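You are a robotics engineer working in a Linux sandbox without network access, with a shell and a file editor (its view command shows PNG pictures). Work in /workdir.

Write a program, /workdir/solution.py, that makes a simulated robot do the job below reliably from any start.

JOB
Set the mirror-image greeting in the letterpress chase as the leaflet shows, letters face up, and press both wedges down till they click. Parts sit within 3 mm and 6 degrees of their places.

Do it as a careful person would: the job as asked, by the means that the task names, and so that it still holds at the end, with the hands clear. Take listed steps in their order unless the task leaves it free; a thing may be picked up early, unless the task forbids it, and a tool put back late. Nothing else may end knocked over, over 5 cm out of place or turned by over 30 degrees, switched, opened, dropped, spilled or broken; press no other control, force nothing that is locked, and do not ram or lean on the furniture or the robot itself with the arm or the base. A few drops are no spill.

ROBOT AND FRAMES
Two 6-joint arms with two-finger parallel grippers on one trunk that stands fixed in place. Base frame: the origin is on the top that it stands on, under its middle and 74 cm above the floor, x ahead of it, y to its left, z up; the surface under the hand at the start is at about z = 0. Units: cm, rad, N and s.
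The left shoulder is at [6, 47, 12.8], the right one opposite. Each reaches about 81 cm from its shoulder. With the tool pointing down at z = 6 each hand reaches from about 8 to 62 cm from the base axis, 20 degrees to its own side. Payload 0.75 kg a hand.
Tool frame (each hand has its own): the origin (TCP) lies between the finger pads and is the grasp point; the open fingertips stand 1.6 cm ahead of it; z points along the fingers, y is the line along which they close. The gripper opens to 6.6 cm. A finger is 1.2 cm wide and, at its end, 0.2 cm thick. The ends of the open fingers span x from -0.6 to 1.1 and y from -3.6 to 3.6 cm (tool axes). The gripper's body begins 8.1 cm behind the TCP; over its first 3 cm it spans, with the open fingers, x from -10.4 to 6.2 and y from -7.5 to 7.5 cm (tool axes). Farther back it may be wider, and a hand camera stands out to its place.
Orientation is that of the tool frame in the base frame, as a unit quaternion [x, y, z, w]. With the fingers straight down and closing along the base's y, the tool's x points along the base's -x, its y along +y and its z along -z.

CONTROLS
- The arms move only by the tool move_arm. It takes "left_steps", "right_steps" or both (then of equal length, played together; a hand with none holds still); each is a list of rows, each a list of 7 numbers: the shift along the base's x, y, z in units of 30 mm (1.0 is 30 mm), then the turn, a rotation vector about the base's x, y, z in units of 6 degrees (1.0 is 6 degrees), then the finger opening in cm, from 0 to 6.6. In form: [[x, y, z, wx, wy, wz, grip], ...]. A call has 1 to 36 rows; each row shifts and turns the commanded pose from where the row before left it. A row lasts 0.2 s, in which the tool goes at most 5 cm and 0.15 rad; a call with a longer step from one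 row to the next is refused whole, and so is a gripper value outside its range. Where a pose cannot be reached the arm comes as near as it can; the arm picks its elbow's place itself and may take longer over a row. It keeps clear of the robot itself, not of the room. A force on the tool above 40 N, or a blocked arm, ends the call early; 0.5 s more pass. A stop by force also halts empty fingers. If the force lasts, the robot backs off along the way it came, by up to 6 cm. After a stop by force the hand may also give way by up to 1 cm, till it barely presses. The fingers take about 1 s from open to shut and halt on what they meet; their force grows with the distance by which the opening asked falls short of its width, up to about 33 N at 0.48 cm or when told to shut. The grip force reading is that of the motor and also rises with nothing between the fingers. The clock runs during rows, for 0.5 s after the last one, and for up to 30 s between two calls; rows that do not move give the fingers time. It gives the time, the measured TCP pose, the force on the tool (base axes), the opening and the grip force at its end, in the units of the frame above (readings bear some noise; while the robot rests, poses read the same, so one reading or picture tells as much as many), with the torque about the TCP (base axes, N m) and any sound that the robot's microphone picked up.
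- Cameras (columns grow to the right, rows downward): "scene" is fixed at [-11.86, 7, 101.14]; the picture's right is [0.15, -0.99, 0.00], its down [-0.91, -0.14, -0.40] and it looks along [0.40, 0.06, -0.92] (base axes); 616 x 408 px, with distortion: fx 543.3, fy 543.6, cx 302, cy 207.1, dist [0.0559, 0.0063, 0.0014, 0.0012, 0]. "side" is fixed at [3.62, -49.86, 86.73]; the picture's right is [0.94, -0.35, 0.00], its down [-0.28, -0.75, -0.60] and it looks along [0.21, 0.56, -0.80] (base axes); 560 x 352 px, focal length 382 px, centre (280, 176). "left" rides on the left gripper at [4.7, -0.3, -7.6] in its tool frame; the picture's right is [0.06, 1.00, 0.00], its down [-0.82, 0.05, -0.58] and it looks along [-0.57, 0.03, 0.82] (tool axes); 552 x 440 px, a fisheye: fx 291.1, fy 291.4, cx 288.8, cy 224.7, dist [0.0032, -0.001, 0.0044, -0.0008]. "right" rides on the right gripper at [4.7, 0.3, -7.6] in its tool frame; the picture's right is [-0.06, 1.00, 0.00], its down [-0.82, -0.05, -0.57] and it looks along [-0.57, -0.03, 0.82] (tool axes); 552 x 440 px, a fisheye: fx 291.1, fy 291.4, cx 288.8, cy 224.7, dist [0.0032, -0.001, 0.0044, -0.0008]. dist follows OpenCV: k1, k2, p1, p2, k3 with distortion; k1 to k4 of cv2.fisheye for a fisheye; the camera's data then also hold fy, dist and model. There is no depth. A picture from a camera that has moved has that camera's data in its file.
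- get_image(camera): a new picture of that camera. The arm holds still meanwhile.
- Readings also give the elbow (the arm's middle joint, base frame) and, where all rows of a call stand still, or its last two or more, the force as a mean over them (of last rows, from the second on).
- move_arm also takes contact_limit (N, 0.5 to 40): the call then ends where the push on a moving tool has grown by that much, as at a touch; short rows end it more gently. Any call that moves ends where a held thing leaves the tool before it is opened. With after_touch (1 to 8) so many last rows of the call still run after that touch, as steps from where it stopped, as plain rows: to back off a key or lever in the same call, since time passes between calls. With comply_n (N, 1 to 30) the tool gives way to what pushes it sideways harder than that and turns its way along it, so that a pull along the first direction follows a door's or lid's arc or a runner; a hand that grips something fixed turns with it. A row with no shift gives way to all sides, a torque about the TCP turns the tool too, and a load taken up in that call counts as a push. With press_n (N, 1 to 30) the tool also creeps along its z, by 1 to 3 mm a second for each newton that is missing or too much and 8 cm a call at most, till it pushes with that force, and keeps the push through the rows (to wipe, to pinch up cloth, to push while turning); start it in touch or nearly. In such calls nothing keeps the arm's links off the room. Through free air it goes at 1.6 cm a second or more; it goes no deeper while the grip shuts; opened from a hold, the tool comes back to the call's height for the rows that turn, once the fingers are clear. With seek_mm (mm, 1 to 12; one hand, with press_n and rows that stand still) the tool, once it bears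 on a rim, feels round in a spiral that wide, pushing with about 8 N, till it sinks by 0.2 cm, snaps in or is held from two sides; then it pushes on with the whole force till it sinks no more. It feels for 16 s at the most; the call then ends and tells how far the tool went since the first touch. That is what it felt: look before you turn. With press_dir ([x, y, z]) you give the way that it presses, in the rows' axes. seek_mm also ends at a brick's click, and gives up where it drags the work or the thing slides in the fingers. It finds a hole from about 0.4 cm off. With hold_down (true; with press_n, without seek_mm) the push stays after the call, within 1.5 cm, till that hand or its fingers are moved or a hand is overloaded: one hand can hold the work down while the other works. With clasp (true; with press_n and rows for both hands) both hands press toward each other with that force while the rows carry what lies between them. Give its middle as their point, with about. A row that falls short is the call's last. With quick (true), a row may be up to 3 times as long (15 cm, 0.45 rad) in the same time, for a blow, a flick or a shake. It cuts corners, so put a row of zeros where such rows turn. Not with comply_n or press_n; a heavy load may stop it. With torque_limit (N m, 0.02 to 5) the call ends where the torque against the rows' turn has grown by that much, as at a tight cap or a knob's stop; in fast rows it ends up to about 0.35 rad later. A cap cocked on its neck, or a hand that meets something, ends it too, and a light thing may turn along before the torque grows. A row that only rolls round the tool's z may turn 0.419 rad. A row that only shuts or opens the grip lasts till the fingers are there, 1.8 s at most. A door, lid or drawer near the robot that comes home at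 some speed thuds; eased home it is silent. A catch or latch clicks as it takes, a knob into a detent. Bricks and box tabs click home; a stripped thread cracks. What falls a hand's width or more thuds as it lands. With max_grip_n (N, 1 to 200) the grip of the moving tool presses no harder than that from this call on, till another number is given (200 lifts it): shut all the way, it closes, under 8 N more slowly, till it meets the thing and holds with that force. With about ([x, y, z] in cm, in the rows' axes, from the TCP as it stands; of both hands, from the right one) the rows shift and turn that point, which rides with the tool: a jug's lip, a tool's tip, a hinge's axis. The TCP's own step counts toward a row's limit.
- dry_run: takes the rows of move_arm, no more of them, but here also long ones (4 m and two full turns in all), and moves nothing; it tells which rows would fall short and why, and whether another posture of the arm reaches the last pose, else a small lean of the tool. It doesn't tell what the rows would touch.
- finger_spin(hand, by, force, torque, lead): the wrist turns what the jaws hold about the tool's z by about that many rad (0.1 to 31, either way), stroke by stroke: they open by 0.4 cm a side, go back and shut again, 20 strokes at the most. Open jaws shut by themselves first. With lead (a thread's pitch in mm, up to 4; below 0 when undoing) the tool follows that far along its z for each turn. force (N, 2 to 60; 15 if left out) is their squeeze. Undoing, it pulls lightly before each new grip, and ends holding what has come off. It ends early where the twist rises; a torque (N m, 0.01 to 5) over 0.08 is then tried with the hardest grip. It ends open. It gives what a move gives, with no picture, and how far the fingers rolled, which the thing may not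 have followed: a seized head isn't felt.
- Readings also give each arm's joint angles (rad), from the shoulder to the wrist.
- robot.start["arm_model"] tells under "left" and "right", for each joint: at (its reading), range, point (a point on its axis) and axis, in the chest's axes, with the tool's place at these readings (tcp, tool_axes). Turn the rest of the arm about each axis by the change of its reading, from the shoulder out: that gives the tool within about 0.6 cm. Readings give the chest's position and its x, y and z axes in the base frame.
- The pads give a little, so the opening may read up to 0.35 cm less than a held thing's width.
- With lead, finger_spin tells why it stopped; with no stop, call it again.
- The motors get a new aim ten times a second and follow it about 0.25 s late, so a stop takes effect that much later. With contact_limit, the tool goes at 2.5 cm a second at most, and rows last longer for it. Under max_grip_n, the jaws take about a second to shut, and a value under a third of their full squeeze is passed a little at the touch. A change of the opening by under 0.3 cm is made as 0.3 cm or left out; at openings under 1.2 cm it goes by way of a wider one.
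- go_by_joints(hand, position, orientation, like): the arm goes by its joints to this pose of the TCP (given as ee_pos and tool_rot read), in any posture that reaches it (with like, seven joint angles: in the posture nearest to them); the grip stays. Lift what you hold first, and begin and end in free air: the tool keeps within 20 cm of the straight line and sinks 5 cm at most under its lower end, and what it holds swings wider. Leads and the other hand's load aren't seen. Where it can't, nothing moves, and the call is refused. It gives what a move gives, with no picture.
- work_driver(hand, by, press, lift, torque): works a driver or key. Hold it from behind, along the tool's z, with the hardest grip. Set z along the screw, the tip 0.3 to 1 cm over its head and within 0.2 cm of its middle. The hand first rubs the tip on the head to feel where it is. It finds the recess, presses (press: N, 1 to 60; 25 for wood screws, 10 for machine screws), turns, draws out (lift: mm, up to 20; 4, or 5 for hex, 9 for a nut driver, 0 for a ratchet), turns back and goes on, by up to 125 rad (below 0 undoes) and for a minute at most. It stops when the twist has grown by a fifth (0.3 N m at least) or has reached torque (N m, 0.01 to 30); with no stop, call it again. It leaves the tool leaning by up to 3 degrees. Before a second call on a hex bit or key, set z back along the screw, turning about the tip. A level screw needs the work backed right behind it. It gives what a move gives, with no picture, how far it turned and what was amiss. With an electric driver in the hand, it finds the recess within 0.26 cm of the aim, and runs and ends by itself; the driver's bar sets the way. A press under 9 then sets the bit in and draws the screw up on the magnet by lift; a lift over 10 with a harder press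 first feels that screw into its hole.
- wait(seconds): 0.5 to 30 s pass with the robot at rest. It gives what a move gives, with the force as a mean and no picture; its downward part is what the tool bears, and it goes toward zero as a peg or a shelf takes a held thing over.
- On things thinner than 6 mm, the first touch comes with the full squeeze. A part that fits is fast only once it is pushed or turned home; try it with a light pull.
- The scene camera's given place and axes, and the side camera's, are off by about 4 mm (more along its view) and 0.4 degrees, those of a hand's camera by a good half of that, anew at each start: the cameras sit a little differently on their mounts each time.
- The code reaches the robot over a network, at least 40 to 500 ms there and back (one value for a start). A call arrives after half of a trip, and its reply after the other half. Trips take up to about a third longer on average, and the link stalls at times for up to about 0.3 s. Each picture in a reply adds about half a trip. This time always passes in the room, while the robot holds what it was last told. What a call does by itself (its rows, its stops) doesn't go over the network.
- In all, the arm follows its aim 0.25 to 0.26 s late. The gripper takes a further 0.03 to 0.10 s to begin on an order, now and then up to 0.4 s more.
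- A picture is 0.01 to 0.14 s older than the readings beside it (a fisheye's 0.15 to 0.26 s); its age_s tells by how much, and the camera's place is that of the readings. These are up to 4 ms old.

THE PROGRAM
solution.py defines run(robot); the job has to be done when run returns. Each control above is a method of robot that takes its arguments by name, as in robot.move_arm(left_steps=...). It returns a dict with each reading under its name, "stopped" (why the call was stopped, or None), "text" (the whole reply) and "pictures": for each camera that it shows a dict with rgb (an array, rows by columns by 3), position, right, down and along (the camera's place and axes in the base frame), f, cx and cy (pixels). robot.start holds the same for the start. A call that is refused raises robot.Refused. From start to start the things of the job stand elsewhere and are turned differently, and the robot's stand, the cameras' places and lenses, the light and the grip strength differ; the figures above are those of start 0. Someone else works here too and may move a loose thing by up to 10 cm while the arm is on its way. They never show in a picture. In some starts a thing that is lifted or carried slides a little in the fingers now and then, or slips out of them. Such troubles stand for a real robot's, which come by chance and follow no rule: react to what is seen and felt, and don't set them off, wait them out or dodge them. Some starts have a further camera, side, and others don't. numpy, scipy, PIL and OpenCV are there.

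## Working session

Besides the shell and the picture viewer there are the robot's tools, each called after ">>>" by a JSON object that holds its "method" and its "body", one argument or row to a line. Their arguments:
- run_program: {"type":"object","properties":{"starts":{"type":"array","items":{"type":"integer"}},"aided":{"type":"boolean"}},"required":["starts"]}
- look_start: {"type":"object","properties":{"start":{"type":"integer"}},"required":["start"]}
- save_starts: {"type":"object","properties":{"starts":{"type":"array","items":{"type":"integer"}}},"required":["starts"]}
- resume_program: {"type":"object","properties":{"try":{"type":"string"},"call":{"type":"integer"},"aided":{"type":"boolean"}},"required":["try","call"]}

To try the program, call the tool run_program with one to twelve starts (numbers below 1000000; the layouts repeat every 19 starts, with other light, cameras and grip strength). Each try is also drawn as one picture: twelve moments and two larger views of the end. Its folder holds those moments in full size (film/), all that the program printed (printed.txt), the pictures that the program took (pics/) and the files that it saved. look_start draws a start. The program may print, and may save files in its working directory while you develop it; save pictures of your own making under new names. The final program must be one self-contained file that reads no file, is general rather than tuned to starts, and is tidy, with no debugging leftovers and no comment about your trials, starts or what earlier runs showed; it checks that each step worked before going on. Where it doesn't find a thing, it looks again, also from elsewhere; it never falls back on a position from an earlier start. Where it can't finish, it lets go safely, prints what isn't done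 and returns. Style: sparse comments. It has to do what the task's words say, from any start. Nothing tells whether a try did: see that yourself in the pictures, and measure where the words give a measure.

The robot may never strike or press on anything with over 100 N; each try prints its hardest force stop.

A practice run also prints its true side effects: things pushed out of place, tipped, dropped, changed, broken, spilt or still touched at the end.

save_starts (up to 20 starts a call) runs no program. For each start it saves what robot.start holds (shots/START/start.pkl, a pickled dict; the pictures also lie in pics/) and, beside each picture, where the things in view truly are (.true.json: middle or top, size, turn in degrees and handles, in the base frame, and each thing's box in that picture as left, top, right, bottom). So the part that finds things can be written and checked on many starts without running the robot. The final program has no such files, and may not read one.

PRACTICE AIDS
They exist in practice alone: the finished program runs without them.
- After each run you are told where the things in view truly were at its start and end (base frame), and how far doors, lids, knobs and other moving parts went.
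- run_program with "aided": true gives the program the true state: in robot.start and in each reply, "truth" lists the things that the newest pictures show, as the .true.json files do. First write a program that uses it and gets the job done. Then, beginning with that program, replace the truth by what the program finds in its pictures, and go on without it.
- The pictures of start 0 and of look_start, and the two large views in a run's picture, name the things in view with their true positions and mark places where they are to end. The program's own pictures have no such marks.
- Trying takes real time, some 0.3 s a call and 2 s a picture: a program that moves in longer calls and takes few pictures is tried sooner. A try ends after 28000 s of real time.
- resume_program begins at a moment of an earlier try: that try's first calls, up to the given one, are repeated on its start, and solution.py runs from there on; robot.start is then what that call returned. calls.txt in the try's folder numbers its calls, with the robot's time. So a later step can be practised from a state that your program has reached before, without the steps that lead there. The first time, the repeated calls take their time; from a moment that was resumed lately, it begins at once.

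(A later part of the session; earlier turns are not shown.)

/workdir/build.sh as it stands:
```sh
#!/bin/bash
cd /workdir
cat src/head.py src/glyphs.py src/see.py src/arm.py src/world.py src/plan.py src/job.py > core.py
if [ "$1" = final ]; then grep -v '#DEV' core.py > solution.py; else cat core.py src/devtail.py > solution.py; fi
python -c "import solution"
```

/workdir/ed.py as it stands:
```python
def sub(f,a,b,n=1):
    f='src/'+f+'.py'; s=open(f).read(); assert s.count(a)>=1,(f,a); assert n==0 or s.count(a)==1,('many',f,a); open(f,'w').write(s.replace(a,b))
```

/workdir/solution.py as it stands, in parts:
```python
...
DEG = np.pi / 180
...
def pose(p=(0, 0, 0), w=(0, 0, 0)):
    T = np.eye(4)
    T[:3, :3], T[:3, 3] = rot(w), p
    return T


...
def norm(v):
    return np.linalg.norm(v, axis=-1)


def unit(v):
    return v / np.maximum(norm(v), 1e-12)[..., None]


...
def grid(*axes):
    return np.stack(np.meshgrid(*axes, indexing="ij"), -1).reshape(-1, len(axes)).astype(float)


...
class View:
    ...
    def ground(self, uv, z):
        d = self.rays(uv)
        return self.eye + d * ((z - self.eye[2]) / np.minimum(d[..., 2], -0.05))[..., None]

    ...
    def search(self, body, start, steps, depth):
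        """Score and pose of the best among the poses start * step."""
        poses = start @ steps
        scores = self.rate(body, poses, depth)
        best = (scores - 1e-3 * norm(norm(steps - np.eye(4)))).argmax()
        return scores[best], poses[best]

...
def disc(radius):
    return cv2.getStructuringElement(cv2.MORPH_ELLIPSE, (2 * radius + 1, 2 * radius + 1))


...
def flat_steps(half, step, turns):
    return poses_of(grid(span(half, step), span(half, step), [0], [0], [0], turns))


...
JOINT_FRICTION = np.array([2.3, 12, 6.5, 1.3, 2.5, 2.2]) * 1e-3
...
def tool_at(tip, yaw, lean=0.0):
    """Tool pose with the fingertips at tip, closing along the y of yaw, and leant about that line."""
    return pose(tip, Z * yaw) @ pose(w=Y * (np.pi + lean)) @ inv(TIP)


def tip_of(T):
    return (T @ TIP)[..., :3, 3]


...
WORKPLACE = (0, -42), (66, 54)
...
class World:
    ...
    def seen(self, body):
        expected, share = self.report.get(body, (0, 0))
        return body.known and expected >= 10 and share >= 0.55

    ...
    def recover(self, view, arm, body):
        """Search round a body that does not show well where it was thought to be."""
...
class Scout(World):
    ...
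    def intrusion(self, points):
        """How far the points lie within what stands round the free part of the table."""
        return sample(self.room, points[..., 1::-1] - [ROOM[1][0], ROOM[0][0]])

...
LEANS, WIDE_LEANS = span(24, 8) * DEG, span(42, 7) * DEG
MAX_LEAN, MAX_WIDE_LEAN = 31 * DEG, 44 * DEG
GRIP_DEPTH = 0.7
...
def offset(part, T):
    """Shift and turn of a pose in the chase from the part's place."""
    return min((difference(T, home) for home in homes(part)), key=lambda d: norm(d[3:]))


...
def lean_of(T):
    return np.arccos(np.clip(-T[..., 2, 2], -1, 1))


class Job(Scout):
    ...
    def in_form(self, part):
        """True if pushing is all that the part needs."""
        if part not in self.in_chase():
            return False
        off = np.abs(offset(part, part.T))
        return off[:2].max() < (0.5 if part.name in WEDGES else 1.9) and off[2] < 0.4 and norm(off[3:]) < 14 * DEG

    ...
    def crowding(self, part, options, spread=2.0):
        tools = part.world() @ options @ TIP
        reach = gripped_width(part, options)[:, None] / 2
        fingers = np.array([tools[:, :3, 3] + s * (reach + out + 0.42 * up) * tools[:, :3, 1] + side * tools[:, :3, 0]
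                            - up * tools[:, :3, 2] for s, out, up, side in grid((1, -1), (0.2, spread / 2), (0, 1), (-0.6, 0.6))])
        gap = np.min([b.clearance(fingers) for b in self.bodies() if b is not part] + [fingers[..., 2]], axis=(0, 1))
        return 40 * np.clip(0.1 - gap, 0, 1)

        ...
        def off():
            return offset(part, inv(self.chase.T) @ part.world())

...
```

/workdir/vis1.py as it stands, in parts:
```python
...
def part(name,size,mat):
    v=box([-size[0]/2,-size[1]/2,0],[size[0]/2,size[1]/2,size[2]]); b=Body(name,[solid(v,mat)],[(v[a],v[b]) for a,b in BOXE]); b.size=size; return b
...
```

```bash
cd /workdir && cat ed.py && grep -n '.\{121,\}' src/{head,glyphs,see,arm,world,plan,job}.py | grep -v '#DEV'; python - <<'E'
import ast,collections,re
s=open('solution.py').read()
t=ast.parse(s)
names=collections.Counter(re.findall(r'[A-Za-z_]\w*',s))
for n in ast.walk(t):
    if isinstance(n,(ast.FunctionDef,ast.ClassDef)) and names[n.name]<2: print('unused def',n.name)
    if isinstance(n,ast.Name) and isinstance(n.ctx,ast.Store) and names[n.id]<2: print('unused name',n.id)
    if isinstance(n,ast.Attribute) and isinstance(n.ctx,ast.Store) and names[n.attr]<2: print('unused attr',n.attr)
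for f in ast.walk(t):
    if isinstance(f,ast.FunctionDef):
        st={n.id for n in ast.walk(f) if isinstance(n,ast.Name) and isinstance(n.ctx,ast.Store)}|{a.arg for a in f.args.args}
        ld={n.id for n in ast.walk(f) if isinstance(n,ast.Name) and isinstance(n.ctx,ast.Load)}
        u=st-ld-{'_','self'}
        if u: print(f.name,u)
E
grep -n "out of reach" runs/020_start311/log.txt | cut -c1-300; ls runs/020_start311 | head -20
```

```text
def sub(f,a,b,n=1):
    f='src/'+f+'.py'; s=open(f).read(); assert s.count(a)>=1,(f,a); assert n==0 or s.count(a)==1,('many',f,a); open(f,'w').write(s.replace(a,b))
src/see.py:592:                too_big = cv2.dilate(cv2.fillConvexPoly(np.zeros_like(patches), cv2.convexHull(outline), 1), disc(5)) > 0
src/see.py:596:            seeds = view.ground(self.random.choice(np.argwhere(patches), 5000)[:, ::-1], self.random.uniform(0.8, 5, 5000))
src/arm.py:229:            sag = np.where(sliding, lag - JOINT_FRICTION * ways[-1], lag + np.clip(self.sag - lag, -JOINT_FRICTION, JOINT_FRICTION))
src/world.py:54:            if part not in wanted and self.seen(self.chase) and self.report[part][0] >= 20 and self.report[part][1] < 0.65:
src/world.py:170:        if (spot[:2] > WORKPLACE[0]).all() and (spot[:2] < WORKPLACE[1]).all() and all(norm(spot - s) > 3 for s in self.spots):
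src/plan.py:145:                spots = [s for s in self.spots + further if self.intrusion(s) < 2 and all(norm(s - v) > 2 for v in visited)]
src/plan.py:148:                visited.append(min(spots, key=lambda s: norm(s - tip_of(active.T)) + 100 * (s[1] * active.outward < -6)))
src/job.py:61:    tools = np.array([tool_at(Z * up, 0, lean) for up in (-0.15, part.size.min() / 2 - GRIP_DEPTH) for lean in WIDE_LEANS])
src/job.py:123:            return self.in_form(part) and norm(offset(part, part.T)[:2]) < 0.4 and abs(offset(part, part.T)[5]) < 6 * DEG
src/job.py:141:        """One step towards the part's place: pack the form, take out what is jammed or too early, or put the part in."""
src/job.py:200:                            - up * tools[:, :3, 2] for s, out, up, side in grid((1, -1), (0.2, spread / 2), (0, 1), (-0.6, 0.6))])
src/job.py:223:            awkward = self.crowding(part, any_way) + 7 + 0.7 * np.abs(tip_of(any_way)[:, 0]) + 14 * np.abs(any_way[:, 2, 1])
src/job.py:309:        upright = unit(np.cross(Z, tool[:3, 2])) * max(lean_of(tool) - (MAX_WIDE_LEAN if arm.held.fallen else MAX_LEAN), 0)
overview {'score'}
242:   #204 move_arm says: left hand out of reach, approached as far as the arm can: row 2 (row 2: joint 5 at its end (1 is at the shoulder); short by 1.1 cm and 0.0 rad)
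318:   #270 move_arm says: right hand out of reach, approached as far as the arm can: row 2 (row 2: the arm is stretched; short by 0.5 cm and 0.0 rad)
804:   #697 move_arm says: right hand out of reach, approached as far as the arm can: row 3 (row 3: the arm is stretched; short by 3.0 cm and 0.0 rad)
c0058.pkl
c0070.pkl
c0088.pkl
c0109.pkl
c0128.pkl
c0151.pkl
c0170.pkl
c0192.pkl
c0214.pkl
c0236.pkl
c0257.pkl
c0311.pkl
c0332.pkl
c0343.pkl
c0395.pkl
c0414.pkl
c0438.pkl
c0460.pkl
c0482.pkl
c0503.pkl
```

```bash
cd /workdir && python - <<'E'
from ed import sub
sub('see','''                too_big = cv2.dilate(cv2.fillConvexPoly(np.zeros_like(patches), cv2.convexHull(outline), 1), disc(5)) > 0
''','''                too_big = cv2.fillConvexPoly(np.zeros_like(patches), cv2.convexHull(outline), 1)
                too_big = cv2.dilate(too_big, disc(5)) > 0
''')
sub('see','''            seeds = view.ground(self.random.choice(np.argwhere(patches), 5000)[:, ::-1], self.random.uniform(0.8, 5, 5000))
''','''            pixels = self.random.choice(np.argwhere(patches), 5000)[:, ::-1]
            seeds = view.ground(pixels, self.random.uniform(0.8, 5, 5000))
''')
sub('arm','''            sag = np.where(sliding, lag - JOINT_FRICTION * ways[-1], lag + np.clip(self.sag - lag, -JOINT_FRICTION, JOINT_FRICTION))
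''','''            sticking = lag + np.clip(self.sag - lag, -JOINT_FRICTION, JOINT_FRICTION)
            sag = np.where(sliding, lag - JOINT_FRICTION * ways[-1], sticking)
''')
sub('world','''            if part not in wanted and self.seen(self.chase) and self.report[part][0] >= 20 and self.report[part][1] < 0.65:
                self.recover(view, arm, part)
            missing = self.seen(self.chase) and self.report[part][0] >= 20 and self.report[part][1] < 0.45
            part.missed = 0 if self.seen(part) else part.missed + missing
''','''            if part not in wanted and self.faint(part, 0.65):
                self.recover(view, arm, part)
            part.missed = 0 if self.seen(part) else part.missed + self.faint(part, 0.45)
''')
sub('world','''    def doubt(self, body):
''','''    def faint(self, part, share):
        """True if a part in the chase is in full view and yet less than this share of its edges is found."""
        return self.seen(self.chase) and self.report[part][0] >= 20 and self.report[part][1] < share

    def doubt(self, body):
''')
sub('world','''        if (spot[:2] > WORKPLACE[0]).all() and (spot[:2] < WORKPLACE[1]).all() and all(norm(spot - s) > 3 for s in self.spots):
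''','''        within = (spot[:2] > WORKPLACE[0]).all() and (spot[:2] < WORKPLACE[1]).all()
        if within and all(norm(spot - s) > 3 for s in self.spots):
''')
sub('plan','''                active = min(self.arms, key=lambda a: a in self.parked)
                spots = [s for s in self.spots + further if self.intrusion(s) < 2 and all(norm(s - v) > 2 for v in visited)]
''','''                arm = min(self.arms, key=lambda a: a in self.parked)
                spots = [s for s in self.spots + further
                         if self.intrusion(s) < 2 and all(norm(s - v) > 2 for v in visited)]
''')
sub('plan','''norm(s - tip_of(active.T)) + 100 * (s[1] * active.outward < -6)''','''norm(s - tip_of(arm.T)) + 100 * (s[1] * arm.outward < -6)''')
sub('plan','''        score, T = view.search(self.chase, pose((32, 3, 0)), flat_steps(28, 1.3, np.arange(0, 180, 10) * DEG), depth)
        score, T = view.search(''','''        _, T = view.search(self.chase, pose((32, 3, 0)), flat_steps(28, 1.3, np.arange(0, 180, 10) * DEG), depth)
        _, T = view.search(''')
sub('job','''    tools = np.array([tool_at(Z * up, 0, lean) for up in (-0.15, part.size.min() / 2 - GRIP_DEPTH) for lean in WIDE_LEANS])
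''','''    levels = -0.15, part.size.min() / 2 - GRIP_DEPTH
    tools = np.array([tool_at(Z * up, 0, lean) for up in levels for lean in WIDE_LEANS])
''')
sub('job','''            return self.in_form(part) and norm(offset(part, part.T)[:2]) < 0.4 and abs(offset(part, part.T)[5]) < 6 * DEG
''','''            off = offset(part, part.T)
            return self.in_form(part) and norm(off[:2]) < 0.4 and abs(off[5]) < 6 * DEG
''')
sub('job','''"""One step towards the part's place: pack the form, take out what is jammed or too early, or put the part in."""''','''"""One step towards the part's place: pack the form, take out what is jammed or too early, or put it in."""''')
sub('job','''        fingers = np.array([tools[:, :3, 3] + s * (reach + out + 0.42 * up) * tools[:, :3, 1] + side * tools[:, :3, 0]
                            - up * tools[:, :3, 2] for s, out, up, side in grid((1, -1), (0.2, spread / 2), (0, 1), (-0.6, 0.6))])
''','''        x, y, z, tips = tools[:, :3].transpose(2, 0, 1)
        fingers = np.array([tips + s * (reach + out + 0.42 * up) * y + side * x - up * z
                            for s, out, up, side in grid((1, -1), (0.2, spread / 2), (0, 1), (-0.6, 0.6))])
''')
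sub('job','''            awkward = self.crowding(part, any_way) + 7 + 0.7 * np.abs(tip_of(any_way)[:, 0]) + 14 * np.abs(any_way[:, 2, 1])
''','''            awkward = self.crowding(part, any_way) + 7
            awkward += 0.7 * np.abs(tip_of(any_way)[:, 0]) + 14 * np.abs(any_way[:, 2, 1])
''')
sub('job','''        upright = unit(np.cross(Z, tool[:3, 2])) * max(lean_of(tool) - (MAX_WIDE_LEAN if arm.held.fallen else MAX_LEAN), 0)
''','''        limit = MAX_WIDE_LEAN if arm.held.fallen else MAX_LEAN
        upright = unit(np.cross(Z, tool[:3, 2])) * max(lean_of(tool) - limit, 0)
''')
sub('head','''all things together with the errors of the arms' readings and camera mounts. Lengths in cm, angles in rad.
''','''all things together with the errors of the arms' readings and camera mounts. Each part is lowered beside
its place and slid home; one that slips is sought from several sides and stood up again.
Lengths in cm, angles in rad.
''')
E
grep -n "DEV" src/{head,glyphs,see,arm,world,plan,job}.py | grep -n -i "score\|active\|missing" ; ./build.sh final; awk 'length>120' solution.py | wc -l; grep -n -i "dev\|debug\|log(" solution.py; grep -n "print" solution.py; head -22 solution.py
```

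```text
0
363:    return colour.mean(-1), np.log(r / b), np.log(r / g)
381:        warmth = np.log(pixels[:, 0] / pixels[:, 2])
515:                                            (warmth, np.log(light + 0.04), red - 0.47 * warmth, woodiness(colour)))
1061:        contrast = np.log((sample(view.light, uv + outward) + 0.04) / (sample(view.light, uv - outward) + 0.04))
273:        """How far the points lie outside the body's footprint."""
1892:        print("Stopped:", why)
1896:    print("Not done: " + "; ".join(undone) if undone else "Done: the form is set and both wedges have clicked.")
"""Set the mirror-image THANK YOU in the letterpress chase and press both wedges home.

Known shapes are fitted to the edges in the hand cameras' pictures. One Kalman filter holds the poses of
all things together with the errors of the arms' readings and camera mounts. Each part is lowered beside
its place and slid home; one that slips is sought from several sides and stood up again.
Lengths in cm, angles in rad.
"""
import collections
import contextlib
import itertools
import re

import cv2
import numpy as np
from scipy import ndimage
from scipy.spatial import ConvexHull
from scipy.spatial.transform import Rotation

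# Block width, and the outline of its face in units of 0.1 mm.
GLYPHS = {
    "K": (2.71,
          "-99,135 -107,123 -104,107 -68,83 -33,45 -27,30 -33,7 -101,-93 -122,-108 -123,-127 -112,-133 -56,-134 "
```

```bash
cd /workdir && cat worst.sh slips.sh; sed -n 1,118p src/devtail.py | cut -c1-170 | head -130; ls runs | tail -30; ls runs/017* -d 2>/dev/null; ls runs/*start205* | head -20
```

```text
for d in runs/$1_*; do grep END $d/log.txt | grep true | sed 's/.*END \([A-Za-z0-9]*\) .*true(\(.*\)) y\(.*\) t.*/\1 \2 \3/' | awk -v d=${d#runs/*_} '{r=sqrt($2*$2+$3*$3); if(r>m){m=r;n=$1}; a=($5<0?-$5:$5); if(a>y)y=a} END{printf "%s:%s %.2f/%d  ",d,n,m,y}'; done; echo
for d in runs/$1_*; do echo "== $d"; grep -E "FORCED|FOUND|turning|OVERVIEW|left the tool|Error|out of reach|ABANDON|CONFIRM" $d/log.txt | sed -n "2,${2:-30}p" | cut -c1-170; done


# ======== development wrapper
import time as _time, pickle as _pickle, traceback as _tb, functools as _ft
np.set_printoptions(suppress=True, precision=2, linewidth=200)
_S = dict(n=0, pic=0, truth={}, log=None, job=None, t=0, rec=[])
def _abbr(n): return {'first long bar':'b1','second long bar':'b2','short bar':'b3','long wedge':'w1','short wedge':'w2','heart':'he','flower':'fl','chase':'ch','fingers'
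def _log(*a):
    _S['log'].write(' '.join(str(x) for x in a) + '\n'); _S['log'].flush()
def _v(x, f='%.2f'): return '(' + ' '.join(f % a for a in x) + ')'
class _Robot:
    def __init__(s, r): s._r = r; s.start = r.start; s.Refused = r.Refused
    def __getattr__(s, name):
        f = getattr(s._r, name)
        def call(**k):
            r = f(**k); _S['n'] += 1
            _S['t'] = r.get('time_s', _S['t'])
            if name == 'get_image': _S['picture'] = r['pictures'][k['camera']]
            if r.get('truth'): _S['truth'] = r['truth']
            odd = [x for x in r['text'].split('\n') if 'joints allow a turn' not in x and not x.startswith(('left_', 'right_', 'chest', 'time', 'truth', 'hardest', 'stops
            if odd: _log('   #%d %s says: %s' % (_S['n'], name, ' | '.join(odd)[:400]))
            return r
        return call
def _true(b):
    best = None
    for t in _S['truth']:
        n = t['name'].replace('type letter ', '').replace(' block', '').replace('letterpress ', '').replace(' ornament', '').replace(' spacing', '').replace(' locking', '
        n = n.upper() if len(n) == 1 else n
        if n == b.name or n == 'long bar' and 'long bar' in b.name:
            T = pose((*t['centre'][:2], t['foot_top_z'][0]), Z * (t['yaw'] + (90 if n == 'short wedge' else 0)) * DEG)
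            if best is None or norm(T[:3, 3] - b.world()[:3, 3]) < norm(best[0][:3, 3] - b.world()[:3, 3]): best = T, t
    return best
def _rel(j, p):
    T = inv(j.chase.T) @ p.world(); H = PLACES[p.name]
    o = '%s est%s y%.1f t%.1f' % (_abbr(p.name), _v((T - H)[:3, 3]), wrap(yaw_of(T) - yaw_of(H), p.period) / DEG, np.arccos(min(1, T[2, 2])) / DEG)
    a, c = _true(p), _true(j.chase)
    if a and c:
        T = inv(c[0]) @ a[0]; o += ' true%s y%.0f t%.0f' % (_v((T - H)[:3, 3]), wrap(yaw_of(T) - yaw_of(H), p.period) / DEG, a[1]['tilt'])
    return o
def _overlay(w, a, s=1.5):
    v = w.view; e = v.edges(w.bodies() + [a.fingers]); off, good = v.match(e, 2)
    im = cv2.resize(((v.image[..., ::-1].clip(0, 2) / 2) ** .75 * 255).astype(np.uint8), None, fx=s, fy=s, interpolation=cv2.INTER_CUBIC)
    for u, o, g, b in zip(e['uv'], off, good, e['bold'] | e['relief']):
        if b: cv2.circle(im, tuple(np.round((u + .5) * s - .5).astype(int)), 1, (0, 255, 0) if g > .3 and abs(o) < 1.3 else (0, 0, 255) if g <= .3 else (255, 0, 255), -1)
    cv2.putText(im, str(_S['n']), (5, 25), 0, .8, (0, 255, 255), 2)
    return im
def _wrap(cls, name, after=None, before=None):
    f = getattr(cls, name, None)
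    if f is None: return
    @_ft.wraps(f)
    def g(self, *a, **k):
        c = before(self, *a, **k) if before else None
        r = f(self, *a, **k)
        if after: after(self, r, c, *a, **k)
        return r
    setattr(cls, name, g)
def _looked(w, r, before, arm, *a, **k):
    now = set(w.bodies()); p = arm.held or _S.get('part')
    o = '  #%d look %s' % (_S['n'], arm.side[0]) + ''.join(' %s:%d/%.2f' % (_abbr(b.name), *v) for b, v in w.report.items() if b is p or v[0] >= 12 and (v[1] < .65 or b i
    if now - before: o += ' +' + ','.join(_abbr(b.name) for b in now - before)
    if before - now: o += ' LOST ' + ','.join(_abbr(b.name) for b in before - now)
    if p and p.known:
        if w.chase.distance(p.world()[:3, 3]) < 0: o += ' ' + _rel(w, p)
        if arm.held or w.chase.distance(p.world()[:3, 3]) > 0: o += ' tip-in-part' + _v(apply(inv(p.world()), tip_of(arm.T))) + ' lean%.1f' % (lean_of(inv(p.world()) @ ar
    _pickle.dump(dict(_S['snap'], after=_state(w), picture=_S['picture'], truth=_S['truth']), open('s%04d.pkl' % _S['n'], 'wb'))
    _log(o + ('' if r else ' UNSEEN')); cv2.imwrite('v%04d.jpg' % _S['n'], _overlay(w, arm), [1, 85])
def _went(arm, r, c, T, *a, **k):
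    d = difference(arm.T @ TIP, T @ TIP)
    if _S.get('part') and _S['job'].chase.known: d[:3] = d[:3] @ _S['job'].chase.T[:3, :3]
    _log('  #%d go %s %s miss%s %s w%.2f F%s' % (_S['n'], arm.side[0], _v(tip_of(T), '%.1f'), _v(d[:3]), _v(d[3:] / DEG, '%.1f'), arm.width, _v(arm.reply[arm.side + '_con
def _step(name):
    def f(j, *a, **k):
        o = []
        if name in ('set', 'press'): _pickle.dump(dict(_state(j), room=j.room), open('c%04d.pkl' % _S['n'], 'wb'))
        for x in a:
            if isinstance(x, Part): _S['part'] = x; o.append(_abbr(x.name))
            elif isinstance(x, Arm): o.append(x.side)
            elif isinstance(x, np.ndarray) and x.shape == (4, 4): o.append(_v(x[:3, 3], '%.1f') + ('lean%.0f yaw%.0f' % (lean_of(x) / DEG, closing_yaw(x) / DEG) if x[2, 2
            elif isinstance(x, np.ndarray): o.append(_v(x, '%.1f'))
            elif isinstance(x, list): o.append(len(x))
            elif isinstance(x, str): o.append(x)
        _S['step'] = name
        _log('#%d t%.0f %s' % (_S['n'], _S['t'], name.upper()), *o)
    return f
def _state(j):
    fr = j.filter.frames; idx = {id(f): i for i, f in enumerate(fr)}
    return dict(P=j.filter.P.copy(), frames=[{k: idx.get(id(v)) if k == 'parent' else np.copy(v) if isinstance(v, np.ndarray) else v for k, v in vars(f).items() if k in (
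                arms=[dict(width=a.width, grip=a.grip, command=a.command, sag=a.sag, held=a.held.name if a.held else None, parked=a in j.parked) for a in j.arms], lug_vot
def _restore(j, s):
    fr = j.filter.frames; j.filter.P = s['P'].copy()
    for f, d in zip(fr, s['frames']): vars(f).update({k: (None if v is None else fr[v]) if k == 'parent' else np.copy(v) if isinstance(v, np.ndarray) else v for k, v in d
    j.parked = {a for a, d in zip(j.arms, s['arms']) if d['parked']}
    for a, d in zip(j.arms, s['arms']): a.width, a.grip, a.command, a.sag, a.held = d['width'], d['grip'], d['command'], d['sag'], j.parts.get(d['held'])
    j.lug_votes, j.spots, j.clicked = s['lug_votes'], list(s['spots']), set(s['clicked'])
def _before(w, arm, *wanted):
    _S['snap'] = dict(before=_state(w), side=arm.side, wanted=[b.name for b in wanted], step=_S.get('step'), part=getattr(_S.get('part'), 'name', None)); return set(w.bod
_wrap(World, 'look', _looked, _before)
_wrap(Arm, 'go', _went)
_wrap(Arm, 'send', lambda a, r, c, rows, *x, **k: _S['rec'].append((_S['n'], a.side, a.joints.solve(a.command, a.joints.q), a.joints.q, np.r_[a.reply[a.side + '_contact_f
_wrap(Arm, 'set_grip', lambda arm, r, c, w: _log('  #%d grip %.1f -> %.2f f%.0f' % (_S['n'], w, arm.width, arm.reply[arm.side + '_gripper_force'])))
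_wrap(Job, 'plans', lambda j, r, c, *a, **k: _log('  plans', [(round(float(p[0]), 1), p[1].side[0], 'in' if p[3] else 'relay') for p in r[:3]]))
for _n in ('overview', 'set', 'confirm', 'abandon', 'lose', 'pick', 'insert', 'put_down', 'release', 'shove', 'press', 'park', 'inspect', 'retrieve', 'check', 'extract', 
def _found(j, r, c, part):
    T, flat = r; saved = part.T; part.T = T; t = _true(part); part.T = saved
    _log('  FOUND', _abbr(part.name), 'flat' if flat else 'aloft', _v((T @ part.middle)[:3, 3]), 't%.0f' % (np.arccos(np.clip(T[2, 2], -1, 1)) / DEG), 'z', _v(heights(par
_wrap(Scout, 'find_fallen', _found)
_wrap(Job, 'turning_plans', lambda j, r, c, part: _log('  turning', [(round(float(p[0]), 1), p[1].side[0], 'w%.1f' % gripped_width(part, p[2]), 't%.0f' % (np.arccos(np.cl
_wrap(Job, '__init__', lambda j, *a: _S.update(job=j))
_run = run
def run(robot):
    _S.update(log=open('log.txt', 'w'), n=0, rec=[], part=None, truth={}); t0 = _time.time()
    _pickle.dump(robot.start, open('start.pkl', 'wb'))
    try: _run(_Robot(robot))
    except Exception: _log(_tb.format_exc()); print(_tb.format_exc()[-600:])
    j = _S['job']; _pickle.dump(_S['rec'], open('rec.pkl', 'wb'))
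    for p in j.parts.values():
        if p.known: _log('END', _rel(j, p))
    print('calls %d sim %.0f real %.0f cpu %.0f' % (_S['n'], _S['t'], _time.time() - t0, _time.process_time()))
017_start208
017_start209
018_start130
018_start133
018_start135
018_start138
018_start143
018_start145
018_start146
018_start147
019_start300
019_start301
019_start302
019_start303
019_start304
019_start305
019_start306
019_start307
020_start306
020_start308
020_start309
020_start310
020_start311
020_start312
020_start313
020_start314
020_start315
020_start316
020_start317
020_start318
runs/017_start200
runs/017_start201
runs/017_start202
runs/017_start203
runs/017_start204
runs/017_start205
runs/017_start206
runs/017_start207
runs/017_start208
runs/017_start209
calls.txt
film
film.png
pics
printed.txt
solution.py
```

```bash
cd /workdir && cp solution.py final_v7.py && rm -rf src_v7 && cp -r src src_v7
```

```text
(no output)
```

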